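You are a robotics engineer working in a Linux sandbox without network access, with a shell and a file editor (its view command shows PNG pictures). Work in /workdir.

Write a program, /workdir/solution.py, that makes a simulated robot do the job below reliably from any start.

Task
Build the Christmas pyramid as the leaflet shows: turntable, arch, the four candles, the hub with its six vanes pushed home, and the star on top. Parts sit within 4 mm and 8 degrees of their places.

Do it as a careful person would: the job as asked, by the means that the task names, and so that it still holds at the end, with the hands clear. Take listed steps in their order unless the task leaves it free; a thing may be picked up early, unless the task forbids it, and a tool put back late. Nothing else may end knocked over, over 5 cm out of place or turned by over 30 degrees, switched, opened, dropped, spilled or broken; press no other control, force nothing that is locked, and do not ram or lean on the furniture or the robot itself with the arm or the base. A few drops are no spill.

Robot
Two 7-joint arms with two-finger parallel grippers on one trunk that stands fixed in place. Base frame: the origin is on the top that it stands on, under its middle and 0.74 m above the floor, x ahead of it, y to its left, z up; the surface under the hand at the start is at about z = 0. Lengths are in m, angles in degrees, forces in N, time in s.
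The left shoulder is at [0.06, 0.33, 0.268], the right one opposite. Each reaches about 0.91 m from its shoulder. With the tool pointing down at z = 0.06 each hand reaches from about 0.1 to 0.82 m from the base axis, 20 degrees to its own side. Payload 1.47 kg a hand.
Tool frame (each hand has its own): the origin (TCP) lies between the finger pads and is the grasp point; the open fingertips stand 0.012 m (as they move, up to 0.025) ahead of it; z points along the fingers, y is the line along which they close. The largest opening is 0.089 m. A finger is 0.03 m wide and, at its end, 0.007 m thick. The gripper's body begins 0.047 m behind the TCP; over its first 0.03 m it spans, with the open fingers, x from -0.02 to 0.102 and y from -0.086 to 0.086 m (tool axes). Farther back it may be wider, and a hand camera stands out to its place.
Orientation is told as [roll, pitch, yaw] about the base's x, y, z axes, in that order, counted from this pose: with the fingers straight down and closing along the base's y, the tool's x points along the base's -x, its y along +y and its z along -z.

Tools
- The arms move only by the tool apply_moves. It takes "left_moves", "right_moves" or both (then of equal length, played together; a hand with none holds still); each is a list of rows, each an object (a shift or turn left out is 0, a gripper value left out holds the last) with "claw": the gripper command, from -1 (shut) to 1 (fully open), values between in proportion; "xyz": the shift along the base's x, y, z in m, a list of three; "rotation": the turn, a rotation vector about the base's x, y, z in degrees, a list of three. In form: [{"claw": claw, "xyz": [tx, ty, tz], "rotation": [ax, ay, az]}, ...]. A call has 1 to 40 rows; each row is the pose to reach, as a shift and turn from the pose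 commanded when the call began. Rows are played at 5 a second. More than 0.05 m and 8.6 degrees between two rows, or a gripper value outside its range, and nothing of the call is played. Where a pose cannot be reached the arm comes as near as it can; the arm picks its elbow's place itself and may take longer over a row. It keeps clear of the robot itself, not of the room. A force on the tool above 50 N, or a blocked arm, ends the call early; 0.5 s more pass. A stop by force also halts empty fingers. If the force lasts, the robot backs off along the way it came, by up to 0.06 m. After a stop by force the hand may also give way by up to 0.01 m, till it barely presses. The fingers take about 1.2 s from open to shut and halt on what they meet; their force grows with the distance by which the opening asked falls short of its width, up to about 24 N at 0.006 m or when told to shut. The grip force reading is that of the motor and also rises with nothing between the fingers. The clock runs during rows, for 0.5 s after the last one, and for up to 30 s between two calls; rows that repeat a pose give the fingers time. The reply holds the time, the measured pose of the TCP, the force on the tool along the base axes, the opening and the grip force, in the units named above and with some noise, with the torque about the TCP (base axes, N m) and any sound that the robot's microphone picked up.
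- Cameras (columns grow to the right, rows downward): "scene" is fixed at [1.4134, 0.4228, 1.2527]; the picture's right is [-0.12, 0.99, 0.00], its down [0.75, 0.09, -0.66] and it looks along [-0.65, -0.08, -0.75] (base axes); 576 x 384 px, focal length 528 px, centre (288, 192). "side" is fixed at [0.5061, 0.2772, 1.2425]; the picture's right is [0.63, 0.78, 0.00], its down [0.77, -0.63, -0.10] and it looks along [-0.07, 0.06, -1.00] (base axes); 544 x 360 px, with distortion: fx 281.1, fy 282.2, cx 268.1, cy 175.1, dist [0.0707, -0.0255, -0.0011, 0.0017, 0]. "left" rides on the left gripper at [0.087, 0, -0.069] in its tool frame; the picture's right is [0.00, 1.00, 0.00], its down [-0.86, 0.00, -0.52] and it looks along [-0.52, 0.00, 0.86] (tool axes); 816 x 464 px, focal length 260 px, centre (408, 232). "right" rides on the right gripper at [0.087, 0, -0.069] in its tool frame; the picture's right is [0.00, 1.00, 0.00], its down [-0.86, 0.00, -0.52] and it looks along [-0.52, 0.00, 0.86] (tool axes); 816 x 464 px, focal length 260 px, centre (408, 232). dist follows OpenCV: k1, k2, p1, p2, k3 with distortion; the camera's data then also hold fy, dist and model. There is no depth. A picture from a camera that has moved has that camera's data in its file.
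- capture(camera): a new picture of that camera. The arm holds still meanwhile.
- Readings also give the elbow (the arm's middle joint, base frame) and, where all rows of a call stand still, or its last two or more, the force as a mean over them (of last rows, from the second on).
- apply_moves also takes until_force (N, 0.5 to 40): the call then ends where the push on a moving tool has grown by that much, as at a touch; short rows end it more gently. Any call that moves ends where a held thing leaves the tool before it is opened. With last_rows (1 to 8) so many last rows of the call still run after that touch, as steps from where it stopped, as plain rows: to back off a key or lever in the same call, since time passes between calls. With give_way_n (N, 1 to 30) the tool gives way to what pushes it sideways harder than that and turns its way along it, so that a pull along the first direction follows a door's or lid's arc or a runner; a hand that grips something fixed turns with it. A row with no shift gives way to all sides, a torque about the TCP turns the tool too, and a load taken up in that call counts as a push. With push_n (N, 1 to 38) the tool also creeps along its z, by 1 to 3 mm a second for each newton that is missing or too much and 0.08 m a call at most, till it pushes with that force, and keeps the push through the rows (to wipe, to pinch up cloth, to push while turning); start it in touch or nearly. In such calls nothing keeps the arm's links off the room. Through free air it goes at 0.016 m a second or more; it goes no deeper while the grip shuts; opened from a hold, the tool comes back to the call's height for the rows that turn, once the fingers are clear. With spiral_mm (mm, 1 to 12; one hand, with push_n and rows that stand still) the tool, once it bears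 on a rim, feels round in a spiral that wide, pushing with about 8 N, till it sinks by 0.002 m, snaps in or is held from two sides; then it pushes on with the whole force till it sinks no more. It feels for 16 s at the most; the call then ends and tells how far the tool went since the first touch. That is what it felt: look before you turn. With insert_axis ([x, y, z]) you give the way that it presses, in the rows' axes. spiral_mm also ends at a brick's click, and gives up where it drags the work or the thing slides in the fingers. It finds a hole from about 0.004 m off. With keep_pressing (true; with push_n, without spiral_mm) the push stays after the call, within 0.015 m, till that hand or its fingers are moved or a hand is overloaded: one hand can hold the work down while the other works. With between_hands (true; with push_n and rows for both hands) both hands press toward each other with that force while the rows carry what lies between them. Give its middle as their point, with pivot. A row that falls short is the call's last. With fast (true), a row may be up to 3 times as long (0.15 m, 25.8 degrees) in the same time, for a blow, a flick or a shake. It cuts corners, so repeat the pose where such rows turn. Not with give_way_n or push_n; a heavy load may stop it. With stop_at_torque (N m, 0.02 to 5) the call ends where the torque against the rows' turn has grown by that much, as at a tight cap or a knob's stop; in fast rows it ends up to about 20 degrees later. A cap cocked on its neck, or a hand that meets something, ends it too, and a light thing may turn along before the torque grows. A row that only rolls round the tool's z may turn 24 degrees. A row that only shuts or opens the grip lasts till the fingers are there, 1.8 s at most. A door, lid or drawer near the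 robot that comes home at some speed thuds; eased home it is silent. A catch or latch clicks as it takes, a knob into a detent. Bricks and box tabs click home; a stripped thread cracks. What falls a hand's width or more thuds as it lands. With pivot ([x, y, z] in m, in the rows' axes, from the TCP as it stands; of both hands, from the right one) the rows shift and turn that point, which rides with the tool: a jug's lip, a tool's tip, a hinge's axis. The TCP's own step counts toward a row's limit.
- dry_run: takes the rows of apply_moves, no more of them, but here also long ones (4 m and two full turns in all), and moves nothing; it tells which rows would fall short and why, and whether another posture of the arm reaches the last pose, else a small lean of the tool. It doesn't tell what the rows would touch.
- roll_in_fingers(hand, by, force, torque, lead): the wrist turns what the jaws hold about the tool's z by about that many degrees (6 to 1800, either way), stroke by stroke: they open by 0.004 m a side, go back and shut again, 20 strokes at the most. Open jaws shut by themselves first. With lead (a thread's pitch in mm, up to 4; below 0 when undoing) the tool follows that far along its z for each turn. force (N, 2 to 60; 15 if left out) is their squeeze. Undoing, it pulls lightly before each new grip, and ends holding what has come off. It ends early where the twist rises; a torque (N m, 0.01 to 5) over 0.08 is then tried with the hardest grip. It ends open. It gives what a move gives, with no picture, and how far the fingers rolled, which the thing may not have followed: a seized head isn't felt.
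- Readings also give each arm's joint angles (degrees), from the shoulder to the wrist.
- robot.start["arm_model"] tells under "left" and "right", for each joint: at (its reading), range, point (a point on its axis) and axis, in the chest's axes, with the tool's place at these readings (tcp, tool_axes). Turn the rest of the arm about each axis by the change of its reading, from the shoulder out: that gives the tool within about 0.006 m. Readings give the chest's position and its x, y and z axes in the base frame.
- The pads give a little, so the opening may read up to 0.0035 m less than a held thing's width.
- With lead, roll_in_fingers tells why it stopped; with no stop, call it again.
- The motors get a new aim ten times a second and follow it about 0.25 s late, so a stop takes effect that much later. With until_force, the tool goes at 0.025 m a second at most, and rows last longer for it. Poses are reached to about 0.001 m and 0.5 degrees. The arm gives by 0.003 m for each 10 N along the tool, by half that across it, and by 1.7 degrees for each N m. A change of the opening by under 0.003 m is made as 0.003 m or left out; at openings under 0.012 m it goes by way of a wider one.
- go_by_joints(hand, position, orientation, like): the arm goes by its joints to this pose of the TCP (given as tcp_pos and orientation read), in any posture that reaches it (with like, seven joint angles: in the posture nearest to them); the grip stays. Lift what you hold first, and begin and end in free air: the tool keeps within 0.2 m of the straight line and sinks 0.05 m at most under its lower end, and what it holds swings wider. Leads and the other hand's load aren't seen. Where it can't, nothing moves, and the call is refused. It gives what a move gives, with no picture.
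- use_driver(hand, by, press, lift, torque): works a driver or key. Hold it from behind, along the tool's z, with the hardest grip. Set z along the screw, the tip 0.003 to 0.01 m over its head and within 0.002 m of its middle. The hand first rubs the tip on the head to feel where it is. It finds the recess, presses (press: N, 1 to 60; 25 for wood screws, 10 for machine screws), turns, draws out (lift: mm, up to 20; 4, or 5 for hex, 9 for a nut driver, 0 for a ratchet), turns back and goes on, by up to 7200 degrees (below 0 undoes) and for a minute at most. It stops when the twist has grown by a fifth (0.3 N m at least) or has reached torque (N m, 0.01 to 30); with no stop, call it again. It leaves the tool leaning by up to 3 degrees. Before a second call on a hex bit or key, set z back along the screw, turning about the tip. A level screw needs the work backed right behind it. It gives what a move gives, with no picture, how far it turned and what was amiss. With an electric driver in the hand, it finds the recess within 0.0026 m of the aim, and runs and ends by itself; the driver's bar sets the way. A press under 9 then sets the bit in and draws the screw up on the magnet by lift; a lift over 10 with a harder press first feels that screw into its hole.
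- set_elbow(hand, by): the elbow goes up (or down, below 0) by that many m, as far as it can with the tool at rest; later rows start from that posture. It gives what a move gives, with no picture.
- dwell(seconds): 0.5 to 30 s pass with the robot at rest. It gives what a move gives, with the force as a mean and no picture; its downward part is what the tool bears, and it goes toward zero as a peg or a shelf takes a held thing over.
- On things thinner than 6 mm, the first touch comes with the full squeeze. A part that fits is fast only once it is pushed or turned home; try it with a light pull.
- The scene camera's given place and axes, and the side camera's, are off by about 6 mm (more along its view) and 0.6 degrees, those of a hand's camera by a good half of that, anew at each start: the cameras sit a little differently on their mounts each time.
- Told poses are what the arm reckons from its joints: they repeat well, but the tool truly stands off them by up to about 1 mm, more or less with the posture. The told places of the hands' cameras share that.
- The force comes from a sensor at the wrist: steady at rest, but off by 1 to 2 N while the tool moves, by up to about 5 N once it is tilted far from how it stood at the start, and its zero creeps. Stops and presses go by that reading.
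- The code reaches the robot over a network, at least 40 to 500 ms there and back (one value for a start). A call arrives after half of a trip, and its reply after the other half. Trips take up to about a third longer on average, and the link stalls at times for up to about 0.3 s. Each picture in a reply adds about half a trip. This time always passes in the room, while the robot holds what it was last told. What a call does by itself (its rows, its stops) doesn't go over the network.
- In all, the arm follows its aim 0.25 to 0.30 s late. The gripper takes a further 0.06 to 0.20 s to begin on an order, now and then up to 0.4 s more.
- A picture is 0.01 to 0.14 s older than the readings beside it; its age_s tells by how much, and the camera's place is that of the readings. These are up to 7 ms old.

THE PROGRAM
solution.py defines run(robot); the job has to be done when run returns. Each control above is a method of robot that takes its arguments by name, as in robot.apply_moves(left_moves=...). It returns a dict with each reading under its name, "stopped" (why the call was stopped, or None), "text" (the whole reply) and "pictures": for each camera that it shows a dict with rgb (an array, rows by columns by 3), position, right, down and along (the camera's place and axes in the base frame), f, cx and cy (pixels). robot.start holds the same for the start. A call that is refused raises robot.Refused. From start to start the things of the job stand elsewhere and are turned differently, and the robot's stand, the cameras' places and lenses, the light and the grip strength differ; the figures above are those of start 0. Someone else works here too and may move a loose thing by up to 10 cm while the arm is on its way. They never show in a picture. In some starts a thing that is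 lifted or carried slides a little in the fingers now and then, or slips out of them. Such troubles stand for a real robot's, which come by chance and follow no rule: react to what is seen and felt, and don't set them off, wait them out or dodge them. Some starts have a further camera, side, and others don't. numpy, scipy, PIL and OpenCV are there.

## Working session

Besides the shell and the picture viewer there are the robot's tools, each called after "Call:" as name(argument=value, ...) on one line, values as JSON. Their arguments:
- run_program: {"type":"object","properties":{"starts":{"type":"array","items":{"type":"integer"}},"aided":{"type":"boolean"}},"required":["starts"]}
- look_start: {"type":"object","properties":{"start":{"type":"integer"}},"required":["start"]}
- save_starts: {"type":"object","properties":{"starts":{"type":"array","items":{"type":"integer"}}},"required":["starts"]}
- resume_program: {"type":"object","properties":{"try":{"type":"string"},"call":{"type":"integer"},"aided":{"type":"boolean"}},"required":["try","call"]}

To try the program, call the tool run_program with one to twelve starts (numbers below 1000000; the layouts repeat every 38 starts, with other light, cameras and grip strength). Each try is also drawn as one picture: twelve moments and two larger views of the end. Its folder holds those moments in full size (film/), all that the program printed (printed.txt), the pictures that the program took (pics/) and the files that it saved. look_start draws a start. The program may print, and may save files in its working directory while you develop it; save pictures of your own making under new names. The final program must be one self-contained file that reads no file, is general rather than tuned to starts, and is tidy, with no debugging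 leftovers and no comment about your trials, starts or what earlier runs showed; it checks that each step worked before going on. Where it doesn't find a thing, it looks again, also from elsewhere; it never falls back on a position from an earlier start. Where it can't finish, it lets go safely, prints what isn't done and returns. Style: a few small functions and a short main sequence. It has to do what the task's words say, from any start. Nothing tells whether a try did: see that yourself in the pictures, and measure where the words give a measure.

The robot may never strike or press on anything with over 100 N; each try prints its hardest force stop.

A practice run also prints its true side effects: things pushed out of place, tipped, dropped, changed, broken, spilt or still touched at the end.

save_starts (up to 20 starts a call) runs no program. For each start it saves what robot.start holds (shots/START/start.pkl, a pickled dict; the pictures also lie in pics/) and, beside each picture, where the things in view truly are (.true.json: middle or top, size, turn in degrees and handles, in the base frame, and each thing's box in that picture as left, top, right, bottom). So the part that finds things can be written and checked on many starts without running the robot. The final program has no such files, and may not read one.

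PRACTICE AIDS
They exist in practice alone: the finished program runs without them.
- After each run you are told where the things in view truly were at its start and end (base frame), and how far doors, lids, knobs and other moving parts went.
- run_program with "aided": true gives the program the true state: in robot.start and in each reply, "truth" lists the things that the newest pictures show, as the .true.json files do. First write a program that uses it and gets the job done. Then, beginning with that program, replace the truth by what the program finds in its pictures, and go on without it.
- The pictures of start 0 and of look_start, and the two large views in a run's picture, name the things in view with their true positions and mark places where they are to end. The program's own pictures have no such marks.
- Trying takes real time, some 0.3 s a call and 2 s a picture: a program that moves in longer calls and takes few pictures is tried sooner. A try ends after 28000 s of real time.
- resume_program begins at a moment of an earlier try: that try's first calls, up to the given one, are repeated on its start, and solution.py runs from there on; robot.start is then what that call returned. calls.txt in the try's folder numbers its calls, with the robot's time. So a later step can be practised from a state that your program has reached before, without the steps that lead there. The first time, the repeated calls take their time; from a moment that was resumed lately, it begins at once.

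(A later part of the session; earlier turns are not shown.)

```bash
cd /workdir && wc -l src/*.py && cat src/1_*.py src/2_*.py
```

```text
  210 src/1_geometry.py
   81 src/2_things.py
  272 src/3_sight.py
  283 src/4_motion.py
  225 src/5_cell.py
  332 src/6_job.py
 1403 total
"""Builds the Christmas pyramid from the parts on the table, as the leaflet shows.

Every thing is a small solid model. It is found by its colour in the pictures of the hand cameras
and then fitted to their edges; the same models keep the arms clear. Lengths are in mm, angles in
degrees, and a pose is a 4 x 4 matrix.
"""
import contextlib
import copy
import itertools
from collections import Counter, namedtuple

import cv2
import numpy as np
from numpy.linalg import inv, norm
from scipy.ndimage import binary_opening, maximum_filter
from scipy.sparse.csgraph import dijkstra
from scipy.spatial.distance import cdist
from scipy.spatial.transform import Rotation


class Hopeless(Exception):
    """The job can't be finished."""


class Trouble(Exception):
    """A step did not work."""


class NoWay(Trouble):
    """An arm can't get somewhere."""


class Missing(Trouble):
    """A thing is not where it was."""

    def __init__(self, thing):
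        super().__init__(f"the {NAMES[thing.shape]} is not where it was")
        self.thing = thing


# ---------------------------------------------------------------- geometry

def pose(at=(0, 0, 0), turn=(0, 0, 0)):
    T = np.eye(4)
    T[:3, :3], T[:3, 3] = Rotation.from_rotvec(turn, degrees=True).as_matrix(), at
    return T


def pose_of_axes(at, axes):
    return pose(at, Rotation.from_matrix(np.transpose(axes)).as_rotvec(degrees=True))


def shift(x=0, y=0, z=0):
    return pose((x, y, z))


def turn(x=0, y=0, z=0):
    return pose(turn=(x, y, z))


def turn_of(T):
    return Rotation.from_matrix(T[..., :3, :3]).as_rotvec(degrees=True)


def yaw_of(T):
    return np.degrees(np.arctan2(T[1, 0], T[0, 0]))


def tilt_of(T):
    return np.degrees(np.arccos(np.clip(T[2, 2], -1, 1)))


def level(T):
    """The pose set upright, if it leans only a little."""
    return shift(*T[:3, 3]) @ turn(z=yaw_of(T)) if tilt_of(T) < 10 else T


def apply(T, points):
    return np.asarray(points) @ np.swapaxes(T[..., :3, :3], -1, -2) + T[..., None, :3, 3]


def unit(v):
    return v / np.maximum(norm(v, axis=-1, keepdims=True), 1e-9)


def one_per_cell(places, size):
    """The indices of the first place in each cell of a grid."""
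    return np.unique(places // size, axis=0, return_index=True)[1]


class Frame:
    """A pose within a parent frame. With a shape it is a thing that is seen and kept clear of."""

    def __init__(self, local=np.eye(4), parent=None, shape=None):
        self.local, self.parent, self.shape = local, parent, shape

    @property
    def pose(self):
        return self.parent.pose @ self.local if self.parent else self.local

    @property
    def chain(self):
        """This frame and those that carry it."""
        return [self, *(self.parent.chain if self.parent else ())]

    @property
    def stack(self):
        """This thing and the things that it stands on."""
        return [frame for frame in self.chain if frame.shape]

    @property
    def holder(self):
        """The thing that this frame is fixed to, if any."""
        return next((frame for frame in self.chain[1:] if frame.shape), None)

    def rides_on(self, frame):
        return frame in self.chain

    def attach(self, parent):
        self.local, self.parent = inv(parent.pose) @ self.pose, parent

    def hides(self, eye, points):
        back = inv(self.pose)
        return self.shape.hides(apply(back, [eye])[0], apply(back, points))


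class Shape:
    """Convex solids, each a stack of corner loops, and marks: (loop, normal) drawn on their faces."""

    def __init__(self, solids, marks=()):
        self.solids = [np.asarray(loops, float) for loops in solids]
        edges, planes = zip(*map(self.edges_and_planes, self.solids))
        self.planes = np.vstack(planes)
        self.first = np.cumsum([0] + [len(p) for p in planes[:-1]])
        corners = np.vstack([loops.reshape(-1, 3) for loops in self.solids])
        self.centre = (corners.min(0) + corners.max(0)) / 2
        self.radius = norm(corners - self.centre, axis=1).max()
        edges = np.vstack(edges)
        middle, seam = edges[:, :2].mean(1), False
        for face, across in ((edges[:, 2], edges[:, 3]), (edges[:, 3], edges[:, 2])):
            under, over = (self.distance(middle + 0.6 * across + k * face) for k in (-0.6, 0.6))
            seam = seam | ((under < 0) & (over > 0))
        drawn = [np.stack([loop, np.roll(loop, -1, 0), loop * 0 + n, loop * 0 + n], 1) for loop, n in marks]
        self.start, self.end, self.face1, self.face2 = np.vstack([edges[~seam], *drawn]).transpose(1, 0, 2)
        self.sharp = (self.face1 * self.face2).sum(1) < 0.6
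        self.sharp[(~seam).sum():] = True
        self.points = np.linspace(self.start, self.end, 13).reshape(-1, 3)

    @staticmethod
    def edges_and_planes(loops):
        """Edges as (start, end, normal, normal) and bounding planes as (normal, offset)."""
        after = np.roll(loops, -1, 1)
        sides = unit(np.cross(after[:-1] - loops[1:], after[1:] - loops[:-1]))
        caps = unit(np.cross(loops, after).sum(1))[[0, -1], None].repeat(loops.shape[1], 1)
        faces, on = np.vstack([caps[:1], sides, caps[1:]]), np.vstack([loops[:1], loops])
        faces *= np.sign(((on - loops.mean((0, 1))) * faces).sum(2))[..., None]
        around = np.stack([loops, after, faces[:-1], faces[1:]], 2)
        along = np.stack([loops[:-1], loops[1:], faces[1:-1], np.roll(faces[1:-1], 1, 1)], 2)
        normals = np.vstack([faces.reshape(-1, 3), np.eye(3), -np.eye(3)])
        planes = np.c_[normals, (loops @ normals.T).max((0, 1))]
        return np.vstack([around, along]).reshape(-1, 4, 3), np.unique(planes.round(5), axis=0)

    def distance(self, points):
        """A lower bound of each point's distance from the shape, below zero inside it."""
        return np.maximum.reduceat(points @ self.planes[:, :3].T - self.planes[:, 3], self.first, 1).min(1)

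    def hides(self, eye, points):
        """Which of the points have the shape between them and the eye."""
        rays = points - eye
        hidden = norm(np.cross(unit(rays), self.centre - eye), axis=1) < self.radius
        rate = rays[hidden] @ self.planes[:, :3].T + 1e-9
        cut = (self.planes[:, 3] - 0.2 - self.planes[:, :3] @ eye) / rate
        enters = np.maximum.reduceat(np.where(rate < 0, cut, 0), self.first, 1).clip(0)
        leaves = np.minimum.reduceat(np.where(rate > 0, cut, 1), self.first, 1).clip(None, 1)
        hidden[hidden] = (enters < leaves).any(1)
        return hidden


def ring(r, z, x=0, y=0, n=24):
    a = (np.arange(n) + 0.5) * 2 * np.pi / n
    return np.c_[x + r * np.cos(a), y + r * np.sin(a), np.full(n, z)]


def oblong(w, d, z, x=0, y=0):
    return np.array([(x + i * w / 2, y + j * d / 2, z) for i, j in ((1, 1), (-1, 1), (-1, -1), (1, -1))])


def lathe(profile, x=0, y=0, n=24):
    return np.array([ring(r, z, x, y, n) for r, z in profile])


def box(w, d, z0, z1, x=0, y=0):
    return np.array([oblong(w, d, z, x, y) for z in (z0, z1)])


def slab(w, d, corner=6):
    """A board with rounded corners."""
    loops = lathe([(corner, 0), (corner, 12)], n=16)
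    return loops + np.sign(loops) * (w / 2 - corner, d / 2 - corner, 0)


def plate(outline, thickness, y=0):
    """An outline in the x-z plane, given a thickness."""
    return np.array([[(x, y + side * thickness / 2, z) for x, z in outline] for side in (-1, 1)])


def mirrored(half):
    return half + [(-x, z) for x, z in reversed(half)]


# ---------------------------------------------------------------- the things, each with its foot at z = 0

UP = (0, 0, 1)
SIDES = (-1, 1)
CUPS = [(57.3 * i, 57.3 * j) for i in SIDES for j in SIDES]
COLLARS = (-63, -21, 21, 63)
HOUSINGS = [(x, 25 * j) for j in SIDES for x in (-60, 0, 60)]
SLOTS = [turn(z=a) @ shift(28, 0, 14) @ turn(x=35) @ turn(y=90) @ turn(z=-90) for a in range(0, 360, 60)]
TREES = [(31 * np.cos(a), 31 * np.sin(a)) for a in np.radians((90, 210, 330))]
BOUGHS = ([(12.4, 33), (4.7, 48)], [(9.9, 48), (3.4, 65)], [(6.9, 65), (0.3, 82)])

BASE = Shape(
    [lathe([(99.8, 1), (99.8, 12.4), (95.8, 20)], n=64), lathe([(9, 20), (9, 38)]),
     *(box(20.4, 22.2, 20, 38, 64 * i) for i in SIDES), *(lathe([(10.85, 20), (10.85, 34)], *c) for c in CUPS)],
    [(ring(3.3, 38), UP), *((oblong(12.8, 14.8, 38, 64 * i), UP) for i in SIDES),
     *((ring(7.5, 34, *c), UP) for c in CUPS)])
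TURNTABLE = Shape(
    [lathe([(46, 20), (46, 26)], n=48), lathe([(6.9, 26), (6.9, 128), (3.5, 136)]), lathe([(3, 0), (3, 20)], n=12),
     lathe([(3, 136), (3, 191.5), (1.2, 196)], n=12), *(lathe(b, *t, n=16) for t in TREES for b in BOUGHS)])
ARCH = Shape(
    [box(32, 14, 150, 164),
     *(plate([(58 * i, 0), (70 * i, 0), (70 * i, 106), (58 * i, 100.5)], 14) for i in SIDES),
     *(plate([(58 * i, 100.5), (70 * i, 106), (16 * i, 164), (16 * i, 150)], 14) for i in SIDES)],
    [(ring(3.55, 164), UP)])
CANDLE = Shape([lathe([(7, 0), (7, 66), (1.3, 74.5)])])
HUB = Shape(
    [lathe([(32.33, 0), (32.33, 26)], n=6), lathe([(2.9, 26), (2.9, 38)], n=12)],
    [(apply(slot, oblong(12.6, 3.6, 0)), slot[:3, 2]) for slot in SLOTS])
VANE = Shape([plate(mirrored([(6, 18), (21, 73.5), (14, 86)]), 3), box(12, 3, 0, 18)])
STAR = Shape(
    [lathe([(7.8, 0), (7.8, 13.5), (2, 22)]),
     *(apply(shift(z=30) @ turn(y=a), plate([(0, 0), (5.3, 7.3), (0, 21), (-5.3, 7.3)], 4)) for a in range(0, 360, 72))])
BOARD = Shape(
    [slab(180, 130), lathe([(8, 12), (8, 30)], 0, -35), *(box(20.4, 22.2, 12, 30, 64 * i, 45) for i in SIDES)])
BLOCK = Shape([slab(170, 55), *(lathe([(11, 12), (11, 24)], x) for x in COLLARS)])
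RACK = Shape([slab(190, 95, 8), *(box(20, 11, 12, 24, *h) for h in HOUSINGS)])
LEAFLET = Shape([[oblong(420, 3, 0, 0, -95), oblong(420, 3, 266, 0, 52)], box(420, 192, 0, 2)])
TRUNK = Shape(
    [lathe([(53, 0), (53, 55)], n=12), box(170, 64, 55, 110, -43), lathe([(24, 110), (24, 900)], -25, n=12),
     *(lathe([(r, 0), (r, top)], 60, 330 * i, n=12) for i in SIDES for r, top in ((80, 130), (66, 300)))])
WALLS = np.array([(0.707, -0.707, 0, 386), (0.707, 0.707, 0, 480)])  # normal and offset

# The things that stand on the table: the turn after which each looks the same, and its colour at some heights.
LOOKS = {
    BASE: (180, {16: "wood"}), LEAFLET: (360, {1: "white"}), RACK: (180, {10: "wood"}), BLOCK: (180, {10: "wood"}),
    BOARD: (360, {10: "wood"}), TURNTABLE: (120, {24: "wood", 36: "fir", 52: "fir"}), HUB: (60, {8: "red", 22: "red"}),
    STAR: (180, {4: "wood", 12: "wood", 30: "wood"})}
NAMES = {BASE: "base", TURNTABLE: "turntable", ARCH: "arch", CANDLE: "candle", HUB: "hub", VANE: "vane", STAR: "star",
         BOARD: "parts board", BLOCK: "candle block", RACK: "vane rack", LEAFLET: "leaflet"}

# What holds the other parts at first, and the seats of all parts in the leaflet's order.
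HOMES = {ARCH: (BOARD, [shift(0, 45, 12)]), CANDLE: (BLOCK, [shift(x, 0, 12) for x in COLLARS]),
         VANE: (RACK, [shift(*housing, 12) for housing in HOUSINGS])}
SEATS = {TURNTABLE: (BASE, [shift(z=22)]), ARCH: (BASE, [shift(z=20)]), CANDLE: (BASE, [shift(*c, 20) for c in CUPS]),
         HUB: (TURNTABLE, [shift(z=176)]), VANE: (HUB, [slot @ shift(z=-15) for slot in SLOTS]),
         STAR: (HUB, [shift(z=26)])}

# How a fallen part looks and lies: its colour, points that have it, its centre of mass and its rests.
Fall = namedtuple("Fall", "colour points weight rests")
FALLS = {
    TURNTABLE: Fall("fir", [(*tree, z) for tree in TREES for z in (40, 55)], (0, 0, 50),
                    [turn(x=tilt) @ turn(z=spin) for tilt in (25, 105) for spin in range(0, 120, 20)]),
    ARCH: Fall("wood", [(0, 0, 157), *((64 * i, 0, z) for i in SIDES for z in (20, 90))], (0, 0, 90), [turn(x=90)]),
    CANDLE: Fall("red", [(0, 0, z) for z in (33, 8, 58)], (0, 0, 34), [turn(x=90)]),
    HUB: Fall("red", ring(18, 13, n=6), (0, 0, 13), [turn(y=tilt) for tilt in (0, 90, 155)]),
    VANE: Fall("wood", [(0, 0, 60), (0, 0, 35), (0, 0, 9), (12, 0, 73), (-12, 0, 73)], (0, 0, 54), [turn(x=90)]),
    STAR: Fall("wood", [(0, 0, 7), (0, 0, 30)], (0, 0, 15), [turn(x=98)])}

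# How a part is handled: the turn between equal seatings, how deep it goes into its seat and with
# what push (N), and its grips. The first is the usual one; the others also take it where it lies.
Kind = namedtuple("Kind", "seat_turn depth push grips")
Grip = namedtuple("Grip", "at width opening yaws")
FACES, EDGES, ANY = (0, 180), (90, 270), range(0, 360, 30)
KINDS = {
    TURNTABLE: Kind(30, 16, 3, [Grip((0, 0, 165), 6, 45, ANY), Grip((0, 0, 110), 14, 40, ANY)]),
    ARCH: Kind(180, 48, 5, [Grip((0, 0, 158), 14, 45, FACES), *(Grip((64 * i, 0, 80), 12, 28, EDGES) for i in SIDES)]),
    CANDLE: Kind(30, 14, 5, [Grip((0, 0, 55), 14, 36, ANY), Grip((0, 0, 45), 14, 26, ANY)]),
    HUB: Kind(30, 20, 3, [Grip((0, 0, 17), 56, 76, ANY[1::2]), Grip((0, 0, 15), 64, 80, ANY[::2])]),
    VANE: Kind(180, 15, 8, [Grip((0, 0, 68), 3, 25, FACES)]),
    STAR: Kind(60, 12, 3, [Grip((0, 0, 44.5), 4, 30, FACES), Grip((0, 0, 36), 40, 52, EDGES)])}
FALLEN_VANE = Kind(180, 12, 2.5, [*KINDS[VANE].grips, Grip((0, 0, 70), 42, 52, EDGES)])  # goes back into the rack
```

```bash
cd /workdir && cat src/3_*.py
```

```text
# ---------------------------------------------------------------- sight

DOWN = turn(y=180)
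CAMERA = shift(86.8, 0, -69.8) @ turn(y=-31.13) @ turn(z=90)


def looking(target, distance, heading, dip):
    """The tool pose whose camera sees the target from that distance, heading and dip."""
    camera = shift(*target) @ turn(z=heading) @ turn(y=90 + dip) @ turn(z=90) @ shift(z=-distance)
    return camera @ inv(CAMERA)


class View:
    """One picture of a hand camera, and the parts of the robot that stood in its way."""

    def __init__(self, picture, mount, robot_parts=()):
        told = pose_of_axes(np.multiply(picture["position"], 1000), [picture[k] for k in ("right", "down", "along")])
        self.picture, self.tool = picture, told @ inv(CAMERA)
        self.camera = Frame(self.tool @ mount)
        self.robot_parts = [Frame(part.pose, shape=part.shape) for part in robot_parts]
        self.f, self.centre = picture["f"], np.array([picture["cx"], picture["cy"]]) - 0.5
        self.rgb = np.asarray(picture["rgb"], np.float32) / 255
        self.size = np.array(self.rgb.shape[1::-1])
        self.lab = cv2.cvtColor(self.rgb, cv2.COLOR_RGB2Lab)
        slope = cv2.Sobel(self.lab, -1, 1, 0) / 8 + 1j * cv2.Sobel(self.lab, -1, 0, 1) / 8
        grain = (slope ** 2).sum(2)
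        grain /= np.abs(grain) + 6
        self.set_grain(np.dstack([grain.real, grain.imag]).astype(np.float32))

    def set_grain(self, grain):
        """The grain is the direction of the edge at each pixel, as a vector at twice its angle."""
        self.grain, self.soft_grain = grain, cv2.GaussianBlur(grain, (0, 0), 1.2)

    def project(self, points):
        local = apply(inv(self.camera.pose), points)
        return self.f * local[..., :2] / np.maximum(local[..., 2:], 1) + self.centre


def sample(image, pixels):
    pixels = np.asarray(pixels, np.float32).clip(-9, 9999)
    return cv2.remap(image, pixels[..., 0], pixels[..., 1], cv2.INTER_LINEAR)


def outline(view, thing, scene):
    """Points on the thing's visible edges, in its own frame, and the edges' normals in the picture."""
    shape, T, eye = thing.shape, thing.pose, view.camera.pose[None, :3, 3]
    front1, front2 = (((apply(inv(T), eye) - shape.start) * n).sum(1) > 0 for n in (shape.face1, shape.face2))
    shown = (front1 != front2) | (front1 & shape.sharp)
    start, end = shape.start[shown], shape.end[shown]
    length = norm(view.project(apply(T, start)) - view.project(apply(T, end)), axis=1).clip(1e-6, 600)
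    marks = np.arange(1.25, length.sum(), 2.5)
    k = np.searchsorted(length.cumsum(), marks)
    points = end[k] + (start - end)[k] * ((length.cumsum()[k] - marks) / length[k])[:, None]
    pixels = view.project(apply(T, points))
    along = unit(view.project(apply(T, points + unit(end - start)[k])) - pixels)
    seen = ((pixels > 4) & (pixels < view.size - 5)).all(1)
    for other in dict.fromkeys([thing, *scene, *view.robot_parts]):
        seen[seen] = ~other.hides(eye[0], apply(T, points[seen]))
    return points[seen], along[seen, ::-1] * (1, -1)


def outlines(views, things, scene):
    found = [(view, thing, *outline(view, thing, scene)) for view in views for thing in things]
    return [item for item in found if len(item[2]) > 3]


def agreement(grain, pixels, normals):
    """How clearly the picture has an edge of the expected direction at each pixel, from -1 to 1."""
    doubled = np.c_[normals[:, 0] ** 2 - normals[:, 1] ** 2, 2 * normals[:, 0] * normals[:, 1]]
    return (sample(grain, pixels) * doubled).sum(-1)


def evidence(views, things, scene):
    """The agreement of the pictures with each visible point of the things' outlines."""
    return np.hstack([0, *(agreement(view.grain, view.project(apply(thing.pose, points))[None], normals)[0]
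                           for view, thing, points, normals in outlines(views, things, scene))])


def support(views, things, scene):
    """How well the pictures bear out the things' poses; small if too little of them is in view."""
    scores = evidence(views, things, scene)
    return scores.sum() / max(25, len(scores))


def scan(views, things, scene, frame, spans, step=1.5):
    """Moves the frame to the best of a grid of poses: spans gives x, y, z and the turns about them."""
    edges = outlines(views, things, scene)
    if not edges:
        return 0
    T = frame.pose
    lever = max(norm(apply(inv(T) @ thing.pose, points), axis=1).mean() for _, thing, points, _ in edges)
    steps = [step] * 3 + [np.degrees(step / lever)] * 3
    grid = np.array(list(itertools.product(*(np.linspace(-s, s, 2 * int(np.ceil(s / d)) + 1)
                                             for s, d in zip(spans, steps)))))
    moves = np.tile(np.eye(4), (len(grid), 1, 1))
    moves[:, :3, :3], moves[:, :3, 3] = Rotation.from_rotvec(grid[:, 3:], degrees=True).as_matrix(), grid[:, :3]
    score = 0
    for view, thing, points, normals in edges:
        every = 1 + len(points) // 120
        moved = T @ (inv(moves) if frame is view.camera else moves) @ inv(T) @ thing.pose
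        pixels = view.project(apply(moved, points[::every]))
        score = score + every * agreement(view.soft_grain, pixels, normals[::every]).sum(1)
    frame.local = frame.local @ moves[np.argmax(score)]
    return score.max() / max(25, sum(len(edge[2]) for edge in edges))


def nearest_edges(view, pixels, normals, reach):
    """The distance along each normal to the picture's nearest clear edge, and a weight for it."""
    steps = np.arange(-reach - 1.5, reach + 1.51, 0.5)
    lines = pixels[:, None] + steps[:, None] * normals[:, None]
    profile = sum(sample(view.lab, lines + k * normals[:, None, ::-1] * (1, -1)) for k in (-1, 0, 1)) / 3
    slope = norm(profile[:, 4:] + profile[:, 3:-1] - profile[:, 1:-3] - profile[:, :-4], axis=2) / 3
    before, peak, after, steps = slope[:, :-2], slope[:, 1:-1], slope[:, 2:], steps[3:-3]
    merit = ((peak >= before) & (peak > after)) * np.sqrt(peak) * np.exp(-(steps / reach) ** 2)
    best = np.arange(len(pixels)), merit.argmax(1)
    offset = steps[best[1]] + (before - after)[best] / 4 / np.minimum((before - 2 * peak + after)[best], -1e-6)
    return offset, (merit[best] > 0) * np.clip((peak[best] - 1) / 4, 0, 1)


def edge_equations(view, thing, points, normals, frames, reach):
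    """How the frames' shifts and turns move each outline point across its edge, and how far off it is."""
    world, camera = apply(thing.pose, points), view.camera.pose
    local = apply(inv(camera), world)
    slope = np.c_[normals, -(normals * local[:, :2]).sum(1) / local[:, 2]] * view.f / local[:, 2:] @ camera[:3, :3].T
    columns = []
    for frame in frames:
        T, sign = frame.pose, thing.rides_on(frame) - view.camera.rides_on(frame)
        columns += [sign * slope @ T[:3, :3], sign * np.radians(np.cross(world - T[:3, 3], slope)) @ T[:3, :3]]
    return np.hstack(columns), *nearest_edges(view, view.project(world), normals, reach)


def fit(views, things, scene, freedom, reaches=(4, 3, 2, 1.5, 1.5)):
    """Fits the things' outlines to the pictures. freedom: {frame: spread of its six coordinates}."""
    spread, total = np.concatenate(list(freedom.values())), 0
    for i, reach in enumerate(reaches):
        if i % 2 == 0:
            edges = outlines(views, things, scene)
        if not edges:
            return
        J, offset, weight = map(np.concatenate, zip(*(edge_equations(*edge, freedom, reach) for edge in edges)))
        J, step = J * spread, np.zeros(len(spread))
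        for _ in range(5):
            w = weight / (1 + ((J @ step - offset) / (0.3 * reach)) ** 2)
            step = np.linalg.solve(J.T * w @ J + np.eye(len(spread)), J.T @ (w * offset) - total)
        total = total + step
        for frame, move in zip(freedom, (step * spread).reshape(-1, 6)):
            frame.local = frame.local @ pose(move[:3], move[3:])


def tint(rgb, colour):
    """How surely each pixel has the colour, from 0 to 1."""
    r, g, b = np.log(cv2.GaussianBlur(rgb, (0, 0), 0.7) + 0.05).transpose(2, 0, 1)
    red = r - g - np.maximum(g - b, 0) - 0.2
    lead = {"red": red, "wood": np.min([r - b - 0.25, r - g + 0.06, -red], 0),
            "white": np.min([0.25 - np.abs(r - b), r - g + 0.1, g + 1.4], 0),
            "green": np.minimum(g - r - 0.08, g - b), "fir": np.minimum(g - r - 0.2, g - (r + b) / 2 - 0.35)}[colour]
    return np.clip(lead / 0.08 + 0.5, 0, 1)


def paint_tops(image, scene, project, highest=np.inf):
    """Paints the scene's solids into the image, each as the height of its top."""
    solids = [apply(thing.pose, solid.reshape(-1, 3)) for thing in scene for solid in thing.shape.solids]
    for corners in sorted(solids, key=lambda corners: corners[:, 2].max()):
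        if 0 < corners[:, 2].max() < highest:
            hull = cv2.convexHull(project(corners).clip(-9999, 9999).astype(np.int32))
            cv2.fillConvexPoly(image, hull, corners[:, 2].max())
    return image


def tops_in(view, scene):
    tops = paint_tops(np.full(view.rgb.shape[:2], -9, np.float32), scene + view.robot_parts, view.project)
    return cv2.dilate(tops, np.ones((3, 3)))


def colour_share(views, scene, colour, places):
    """The share of the views that show the colour at each place, leaving out what the scene may hide."""
    total = 0
    for view in views:
        tops, tinted = tops_in(view, scene), tint(view.rgb, colour)
        total = total + np.array([sample(np.dstack([tinted, 0 * tinted + 1]) * (tops < layer[0, 0, 2] - 1)[..., None],
                                         view.project(layer)) for layer in places])
    return total[..., 0] / (total[..., 1] + 0.7)


def layers(xs, ys, heights):
    return np.stack(np.meshgrid(heights, xs, ys, indexing="ij"), -1)[..., [1, 2, 0]]


def table_outline(views):
    """The corners of the green table top."""
    places = layers(np.arange(-100, 1000, 8), np.arange(-600, 1100, 8), [0])
    green = colour_share(views, [], "green", places)[0] > 0.5
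    return cv2.convexHull(places[0, binary_opening(green, iterations=2), :2].astype(np.float32))[:, 0]


def guesses(views, scene, table, shape, rest):
    """Likely places on the table for a shape that rests so: where its colour fills it and ends beside it."""
    period, colours = LOOKS[shape]
    step, heights = np.clip(shape.radius / 30, 2, 6), np.add(list(colours), rest[2, 3])
    places = layers(*(np.arange(c.min() - shape.radius, c.max() + shape.radius, step) for c in table.T), heights)
    corners, area = ((table - places[0, 0, 0, :2]) / step).astype(np.int32)[:, ::-1], np.zeros(places.shape[1:3])
    cv2.polylines(cv2.fillConvexPoly(area, corners, 1), [corners], True, 1, int(shape.radius ** 2 / 250 / step) + 1)
    across = step * np.arange(-(shape.radius // step) - 5, shape.radius // step + 6)
    probes = layers(across, across, heights)
    share = np.float32([colour_share(views, scene, colour, [layer])[0] for colour, layer in zip(colours.values(), places)])
    stride = int(np.ceil(np.radians(period / 12) * shape.radius / step / 3))
    yaws, scores = np.arange(0, period, period / 12 / stride), []
    for yaw in yaws:
        gap = shape.distance(apply(inv(turn(z=yaw) @ rest), probes.reshape(-1, 3))).reshape(probes.shape[:3]) / step
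        inside, beside = (m / m.sum((1, 2), keepdims=True).clip(1) for m in (gap < 0.3, (gap > 1.5) & (gap < 4.5)))
        scores.append(np.mean([cv2.filter2D(layer, -1, kernel, borderType=cv2.BORDER_CONSTANT)
                               for layer, kernel in zip(share, inside - beside)], 0))
    scores = np.array(scores)
    best = scores.max(0) * area
    peaks = np.argwhere((best == maximum_filter(best, 9)) & (best > max(0.1, 0.7 * best.max())))
    return [shift(*places[0, i, j, :2]) @ turn(z=yaws[k])
            for i, j in sorted(peaks, key=lambda peak: -best[tuple(peak)])[:4]
            for k in range(scores[:, i, j].argmax() % stride, len(yaws), stride) if scores[k, i, j] > 0.85 * best[i, j]]



LOW = 50  # a fallen part may lie on what is lower than this
TILTS = np.array([turn(x, y) for x, y in sorted(itertools.product(range(-32, 33, 8), repeat=2), key=norm)[:57]])


def unexplained(view, scene):
    """The view without the edges that the scene accounts for."""
    known = (tops_in(view, scene) > LOW).astype(np.uint8)
    for _, thing, points, _ in outlines([view], scene, scene):
        for pixel in view.project(apply(thing.pose, points)).round().astype(int):
            cv2.circle(known, pixel, 2, 1, -1)
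    view = copy.copy(view)
    view.set_grain(view.grain * (known == 0)[..., None])
    return view


def sunk(shape, rest, places, relief):
    """The pose in which the shape settles at each place, tilted by what lies beneath it."""
    points, turns = apply(rest, shape.points), TILTS @ rest
    order = points[:, 2].argsort()
    underside = order[one_per_cell(points[order, :2], 9)]
    ground = relief(places[:, None] + points[underside, :2])
    clearance = -apply(turns, shape.points[underside])[..., 2]
    weight = apply(turns, [FALLS[shape].weight])[:, 0, 2] + 0.02 * norm(turn_of(TILTS), axis=1)
    tilt, uneven = np.zeros(len(places), int), np.ptp(ground, axis=1) > 0
    tilt[uneven] = np.argmin([(ground[uneven] + c).max(1) + w for c, w in zip(clearance, weight)], 0)
    poses = turns[tilt]
    poses[:, :3, 3] += np.c_[places, (ground + clearance[tilt]).max(1)]
    return poses


def fallen_guesses(views, scene, table, shape):
    """Likely poses of a part that has fallen: those in which its colour and its edges show best."""
    fall, step, corner = FALLS[shape], np.clip(shape.radius / 16, 2.5, 4), table.min(0) - 200
    heights = paint_tops(np.zeros((2000, 2000), np.float32), scene, lambda points: points[:, :2] - corner, LOW)
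    grid = layers(*(np.arange(c.min(), c.max(), step) for c in table.T), (4, 16, 28, 44, 64))
    places = grid[0, colour_share(views, scene, fall.colour, grid).max(0) > 0.4, :2]
    places = places[[cv2.pointPolygonTest(table, tuple(place), False) > 0 for place in places]]
    tints, found = [np.where(tops_in(view, scene) > LOW, 0.4, tint(view.rgb, fall.colour)) for view in views], []
    for rest, yaw in itertools.product(fall.rests, range(0, 360, 5)) if len(places) else ():
        anchored = turn(z=yaw) @ rest @ inv(shift(*fall.points[0]))
        poses = sunk(shape, anchored, places, lambda points: sample(heights, points - corner))
        colour = np.mean([sample(t, view.project(apply(poses, fall.points))) for t, view in zip(tints, views)], (0, 2))
        poses, score = poses[colour > 0.5], 0.3 * colour[colour > 0.5]
        if len(poses):
            for view, _, points, normals in outlines(views, [Frame(poses[score.argmax()], shape=shape)], []):
                every = 1 + len(points) // 60
                pixels = view.project(apply(poses, points[::every]))
                score += agreement(view.soft_grain, pixels, normals[::every]).mean(1) / len(views)
            found.append((score.max(), len(found), poses[score.argmax()]))
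    poses = np.array([T for _, _, T in sorted(found, reverse=True)]).reshape(-1, 4, 4)
    return list(poses[np.sort(one_per_cell(np.c_[poses[:, :3, 3], 30 * poses[:, :3, 2]], 12))[:10]])
```

```bash
cd /workdir && cat src/4_*.py
```

```text
# ---------------------------------------------------------------- arms

OPEN = 89
HOME = np.array([0, -30, 0, 118, 0, 92, 0])

# Balls (link, x, y, z, radius) that cover an arm as it stands straight up from its shoulder.
ARM = np.array([
    (0, 0, 45, 0, 58), (1, 0, -65, 0, 58), (1, 0, -55, 90, 55), (1, 0, 0, 160, 54), (2, 0, 0, 235, 50),
    (2, 52, -5, 293, 54), (3, 52, 70, 293, 50), (3, 15, 75, 340, 48), (3, -22, 75, 385, 50), (3, -25, 5, 395, 48),
    (3, -25, 0, 450, 46), (4, -25, 0, 505, 46), (4, -25, 52, 570, 42), (4, -25, 64, 635, 44), (5, -25, -10, 635, 46),
    (5, -101, 0, 635, 46), (5, -101, 0, 700, 46)])
SHOULDER = 3  # so many of the balls are the shoulder
ELBOW_ROOM = 20  # the robot itself keeps about this much more round an arm's links


class Linkage:
    """The kinematics of one arm, for many postures at a time."""

    def __init__(self, start, name):
        model = start["arm_model"][name]
        chest = pose_of_axes(np.multiply(start["chest position"], 1000), start["chest axes"])
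        self.zero, (self.low, self.high) = np.array(model["at"]), np.array(model["range"], float).T
        self.low[3], self.high[5] = 27, 166  # short of a straight elbow and of a wrist folded right back
        self.points = apply(chest, np.multiply(model["point"], 1000))
        self.axes = unit(np.array(model["axis"]) @ chest[:3, :3].T)
        self.tool = chest @ pose_of_axes(np.multiply(model["tcp"], 1000), model["tool_axes"])
        self.screws = np.zeros((7, 4, 4))
        self.screws[:, :3, :3] = np.cross(np.eye(3), self.axes[:, None])
        self.screws[:, :3, 3] = np.cross(self.points, self.axes)
        self.balls = apply(inv(self.links(np.zeros(7))[0, ARM[:, 0]]), self.points[0] + ARM[:, None, 1:4])

    def links(self, postures):
        """How each posture moves each link."""
        angle = np.radians(np.atleast_2d(postures) - self.zero)[..., None, None]
        T = np.eye(4) + np.sin(angle) * self.screws + (1 - np.cos(angle)) * (self.screws @ self.screws)
        for i in range(1, 7):
            T[:, i] = T[:, i - 1] @ T[:, i]
        return T

    def forward(self, postures):
        return self.links(postures)[:, 6] @ self.tool

    def inverse(self, goal, postures):
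        """Postures near the given ones for the tool pose, and which of them reach it."""
        postures, barred = np.array(postures, float, ndmin=2), False
        for _ in range(30):
            links = self.links(postures)
            tool, joints = links[:, 6] @ self.tool, apply(links, self.points[:, None])[:, :, 0]
            axes = (links[..., :3, :3] @ self.axes[..., None])[..., 0]
            error = np.c_[(goal - tool)[:, :3, 3] / 300, np.radians(turn_of(goal @ inv(tool)))]
            reached = norm(error, axis=1) < 1e-3
            if reached.all():
                break
            J = np.dstack([np.cross(axes, tool[:, None, :3, 3] - joints) / 300, axes]) * np.where(barred, 0.1, 1)
            step = np.degrees(J @ np.linalg.solve(J.mT @ J + 1e-3 * np.eye(6), error[..., None]))[..., 0]
            wanted = postures + step / np.maximum(1, np.abs(step).max(1, keepdims=True) / 30)
            postures = wanted.clip(self.low + 6, self.high - 6)
            barred = (postures != wanted)[..., None]
        return postures, reached

    def seeds(self, goal):
        """Postures from which the inverse finds the different ways to reach the goal."""
        x, y, _ = goal[:3, 3] - self.points[0]
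        bearing = np.degrees(np.arctan2(y, x)) * self.axes[0, 2]
        return np.array([(bearing - swing, 0, swing, 100, roll, 80, wrist)
                         for swing in (-60, 0, 60) for roll in (-80, 0, 80) for wrist in (-120, 0, 120)])

    def strain(self, postures):
        """A cost for twisted postures, a straight arm and joints near their limits."""
        room = np.minimum(postures - self.low, self.high - postures)
        return 0.5 * np.abs(postures[:, 2]) + 0.2 * np.abs(postures[:, 4]) + 3 * np.maximum(25 - room, 0).sum(1)


def tip_ahead(width):
    """How far the fingertips stand ahead of the TCP at this opening."""
    return np.sqrt(55 ** 2 - (width / 2 - 8.9) ** 2) - 30.1


def fingers_shape(width):
    tip = tip_ahead(width)
    pad = mirrored([(15.3, tip - 37), (15.3, tip - 1.4), (13.9, tip)])
    shape = Shape([*(plate(pad, 6.8, (width / 2 + 3.9) * i) for i in SIDES),
                   *(box(18, 5.6, tip - 37, tip - 10, 0, (width / 2 + 10.1) * i) for i in SIDES)])
    shape.sharp[:] = False
    return shape


def gripper_shape(width):
    """The knuckles and the housing, a little oversized."""
    tip = tip_ahead(width)
    knuckles = [[oblong(36, 20, tip - 24, 0, (width / 2 + 10) * i), oblong(36, 50, -60, 0, (width / 4 + 35) * i)]
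                for i in SIDES]
    return Shape([*knuckles, [oblong(58, 102, -47), oblong(76, 102, -70), oblong(76, 102, -200)]])


def gripper_balls(width):
    """Balls (x, y, z, radius) that cover the gripper and its camera."""
    tip, half = tip_ahead(width), width / 2
    side = [*((x, half + 3.5, tip - 5, 5) for x in (-10.5, 0, 10.5)),
            *((x, half + 4.5, tip - z, 7) for x in (-8, 8) for z in (16, 29)), (0, half + 9, tip - 19, 9),
            (0, half + 9, tip - 38, 15), (0, half / 2 + 30, -38, 19), (0, half / 2 + 36, -60, 24),
            (0, 22, -75, 31), (0, 16, -100, 38), (0, 10, -130, 40)]
    middle = [(-38, 0, -100, 22), (-38, 0, -125, 22), (86, 0, -70, 24), (74, 0, -105, 14), (56, 0, -132, 16)]
    return np.array(middle + [(x, y * i, z, r) for x, y, z, r in side for i in SIDES])


def crowding(gaps):
    """A cost for the gaps between a posture's balls and their surroundings."""
    return (np.maximum(25 - gaps, 0) ** 2 / 50 + 100 * np.maximum(3 - gaps, 0)).sum(-1)


class Hand:
    """One arm with its gripper and camera."""

    def __init__(self, cell, name, parking):
        self.cell, self.name, self.linkage = cell, name, Linkage(cell.robot.start, name)
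        self.parked = np.r_[parking, HOME[1:]]
        self.mount, self.opening, self.anchored = CAMERA, OPEN, False
        self.held = self.kind = self.origin = None
        self.tool = Frame()
        self.grip, self.fingers, self.housing = (Frame(parent=self.tool) for _ in range(3))
        self.read(cell.robot.start)

    def read(self, reply):
        reading = lambda key: np.array(reply[f"{self.name}_{key}"])
        orientation = Rotation.from_euler("xyz", reading("orientation"), degrees=True).as_rotvec(degrees=True)
        self.tool.local = pose(reading("tcp_pos") * 1000, orientation) @ DOWN
        self.posture, self.width = reading("joint angles"), np.clip(reading("width") * 1000, 0, OPEN)
        self.load = -reading("force")[2]
        self.fingers.shape, self.housing.shape = fingers_shape(self.width - 2), gripper_shape(self.width)
        return reply

    @property
    def other(self):
        return next(hand for hand in self.cell.hands if hand is not self)

    def look(self):
        picture = self.cell.robot.capture(camera=self.name)["pictures"][self.name]
        view = View(picture, self.mount, [self.fingers, self.housing, self.other.fingers, self.other.housing])
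        self.tool.local = view.tool
        return view

    def calibrate(self, views):
        """Finds how the camera sits on its mount from the open fingers, which stay dark in all its views."""
        view = View({**views[0].picture, "rgb": np.max([view.picture["rgb"] for view in views], 0)}, CAMERA)
        fingers = [Frame(view.tool, shape=fingers_shape(self.width))]
        scan([view], fingers, [], view.camera, (12, 12, 24, 0, 0, 0), 1.2)
        fit([view], fingers, [], {view.camera: (5, 5, 5, 0.15, 0.15, 0.15)}, (2, 1.5, 1.5))
        self.mount = inv(view.tool) @ view.camera.pose
        for view in views:
            view.camera.local = view.tool @ self.mount

    def balls(self, postures, width=None):
        """Centres and radii of balls that cover the arm, the gripper and what it holds."""
        links = self.linkage.links(postures)
        carried = gripper_balls(self.width if width is None else width)
        if self.held and width is None:
            points = apply(inv(self.tool.pose) @ self.held.pose, self.held.shape.points)
            points = points[one_per_cell(points, 12)]
            carried = np.vstack([carried, np.c_[points, np.full(len(points), 4)]])
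        arm = apply(links[:, ARM[:, 0]], self.linkage.balls)[:, :, 0]
        return np.hstack([arm, apply(links[:, 6] @ self.linkage.tool, carried[:, :3])]), np.r_[ARM[:, 4], carried[:, 3]]

    def gaps(self, postures, width=None, beside=None):
        """The distance from each ball of each posture to the nearest thing, the room or the other arm."""
        centres, radii = self.balls(postures, width)
        others, other_radii = self.other.balls(self.other.posture if beside is None else beside)
        wider = lambda radii: radii + ELBOW_ROOM * (np.arange(len(radii)) < len(ARM))
        points = centres[:, SHOULDER:].reshape(-1, 3)
        to_arm = np.min([(cdist(points, each) - wider(other_radii)).min(1) for each in others], 0)
        return np.minimum(self.cell.distance(points, self.tool).reshape(len(centres), -1) - radii[SHOULDER:],
                          to_arm.reshape(len(centres), -1) - wider(radii)[SHOULDER:])

    def plan(self, poses, **options):
        """The cost and the posture in which to begin a straight run through the poses."""
        postures, reached = self.linkage.inverse(poses[0], [self.posture, *self.linkage.seeds(poses[0])])
        if not reached.any():
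            return np.inf, None
        first = postures = postures[reached]
        cost = 0.1 * np.abs(first - self.posture).max(1) + 60 * (poses[0][2, 0] < -0.5)
        for goal in poses:
            postures, reached = self.linkage.inverse(goal, postures)
            gaps = self.gaps(postures, **options)
            cost += np.where(reached & (gaps.min(1) > 0), crowding(gaps) + self.linkage.strain(postures), np.inf) / len(poses)
        return cost.min(), first[cost.argmin()]

    def leg_cost(self, start, end):
        """A cost for the straight way in joint space; it is barred if it comes too near anything."""
        postures = np.linspace(start, end, 3 + int(np.abs(end - start).max() / 3))
        gaps, tool = self.gaps(postures), self.linkage.forward(postures)[:, :3, 3]
        centres, radii = self.balls(postures)
        heights = (centres[..., 2] - radii)[:, SHOULDER:] - self.cell.unknown_height
        sag = min(tool[0, 2], tool[-1, 2]) - tool[:, 2].min()
        swing = norm(tool - np.linspace(tool[0], tool[-1], len(tool)), axis=1).max()
        barred = (gaps < np.minimum(gaps[0], gaps[-1]).clip(None, 4) - 2).any() or sag > 40 or swing > 170
        return np.inf if barred else 3 * crowding(np.minimum(gaps, heights) - 5).sum()

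    def route(self, goal, refused):
        """Postures that lead from the present one to the goal, over the top of the things."""
        stops = [self.posture, goal]
        for posture in stops[:2]:
            tool = self.linkage.forward(posture)[0]
            for raised in (shift(z=70) @ tool, shift(z=150) @ tool, shift(z=260) @ tool, tool @ shift(z=-70)):
                stops += [p for p, reached in zip(*self.linkage.inverse(raised, posture)) if reached]
        for share in (0, 0.5, 1):
            between = (1 - share) * self.posture + share * goal
            folded = np.r_[between[0] + between[2], HOME[1:6], between[6]]
            stops += [folded, (between + folded) / 2]
        detours = np.tile(stops, (3, 1)) + np.random.default_rng(0).normal(0, 20, (3 * len(stops), 7))
        detours = detours.clip(self.linkage.low + 10, self.linkage.high - 10)
        detours = detours[self.gaps(detours).min(1) > 25]
        stops, tolls = [*stops, *detours], [40] * len(stops) + [150] * len(detours)
        cost, checked = cdist(stops, stops, "chebyshev") + tolls, set()
        while True:
            total, previous = dijkstra(cost, indices=0, return_predecessors=True)
            if np.isinf(total[1]):
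                raise NoWay(f"the {self.name} arm finds no way")
            path = [1]
            while path[0] != 0:
                path.insert(0, previous[path[0]])
            legs = set(zip(path, path[1:])) - checked
            if not legs:
                return [stops[i] for i in path[1:]]
            for i, j in legs:
                barred = any(np.abs(np.r_[stops[i], stops[j]] - leg).max() < 8 for leg in refused)
                cost[i, j] += np.inf if barred else self.leg_cost(stops[i], stops[j])
            checked |= legs

    def travel(self, goal):
        """Goes by the joints to the posture, keeping clear of everything."""
        refused = []
        while len(refused) < 5:
            try:
                for posture in self.route(goal, refused):
                    tool = self.linkage.forward(posture)[0]
                    orientation = Rotation.from_matrix((tool @ DOWN)[:3, :3]).as_euler("xyz", degrees=True)
                    if self.command("go_by_joints", hand=self.name, position=list(tool[:3, 3] / 1000),
                                    orientation=list(orientation), like=list(posture)):
                        raise NoWay(f"the {self.name} arm was stopped on its way")
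                return
            except self.cell.robot.Refused:
                refused.append(np.r_[self.posture, posture])
        raise NoWay(f"the {self.name} arm finds no way")

    def go(self, *poses, **options):
        """Travels to the first pose, in a posture that suits the others too."""
        cost, posture = self.plan(poses, **options)
        if np.isinf(cost):
            raise NoWay(f"the {self.name} hand can't get there")
        self.travel(posture)

    def park(self):
        """Folds the arm away over its own side of the table, unless it steadies the work."""
        if not self.anchored and np.abs(self.posture - self.parked)[:6].max() > 8:
            self.travel(np.r_[self.parked[:6], np.clip(self.posture[6], -120, 120)])

    def command(self, tool, **arguments):
        reply = getattr(self.cell.robot, tool)(**arguments)
        for hand in self.cell.hands:
            hand.read(reply)
        for hand in self.cell.hands:
            if hand.held and (hand.width < 1 or f"({hand.name} hand): the held thing left" in str(reply["stopped"])):
                part, hand.held, hand.anchored = hand.held, None, False
                raise Missing(part)
        return reply["stopped"]

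    def move(self, goal, step=5, force=5):
        """Brings the held part, or else the tool, straight to the goal, by so many mm a row.

        Tells if it was stopped by meeting that force. Turns too small for the arm to follow are left out.
        """
        now = (self.held or self.tool).pose
        way, turning, pivot = (goal - now)[:3, 3], turn_of(goal @ inv(now)), (now - self.tool.pose)[:3, 3]
        turning *= norm(turning) > 0.8
        count = int(min(38, max(norm(way) / step, norm(turning) / 6))) + 1
        rows = [{"xyz": list(way * i / count / 1000), "rotation": list(turning * i / count)}
                for i in [*range(1, count + 1), count]]
        return self.command("apply_moves", **{f"{self.name}_moves": rows}, pivot=list(pivot / 1000), until_force=force)

    def jaws(self, width):
        if abs(width - self.width) > 1:
            self.command("apply_moves", **{f"{self.name}_moves": [{"claw": 2 * width / OPEN - 1}]})
```

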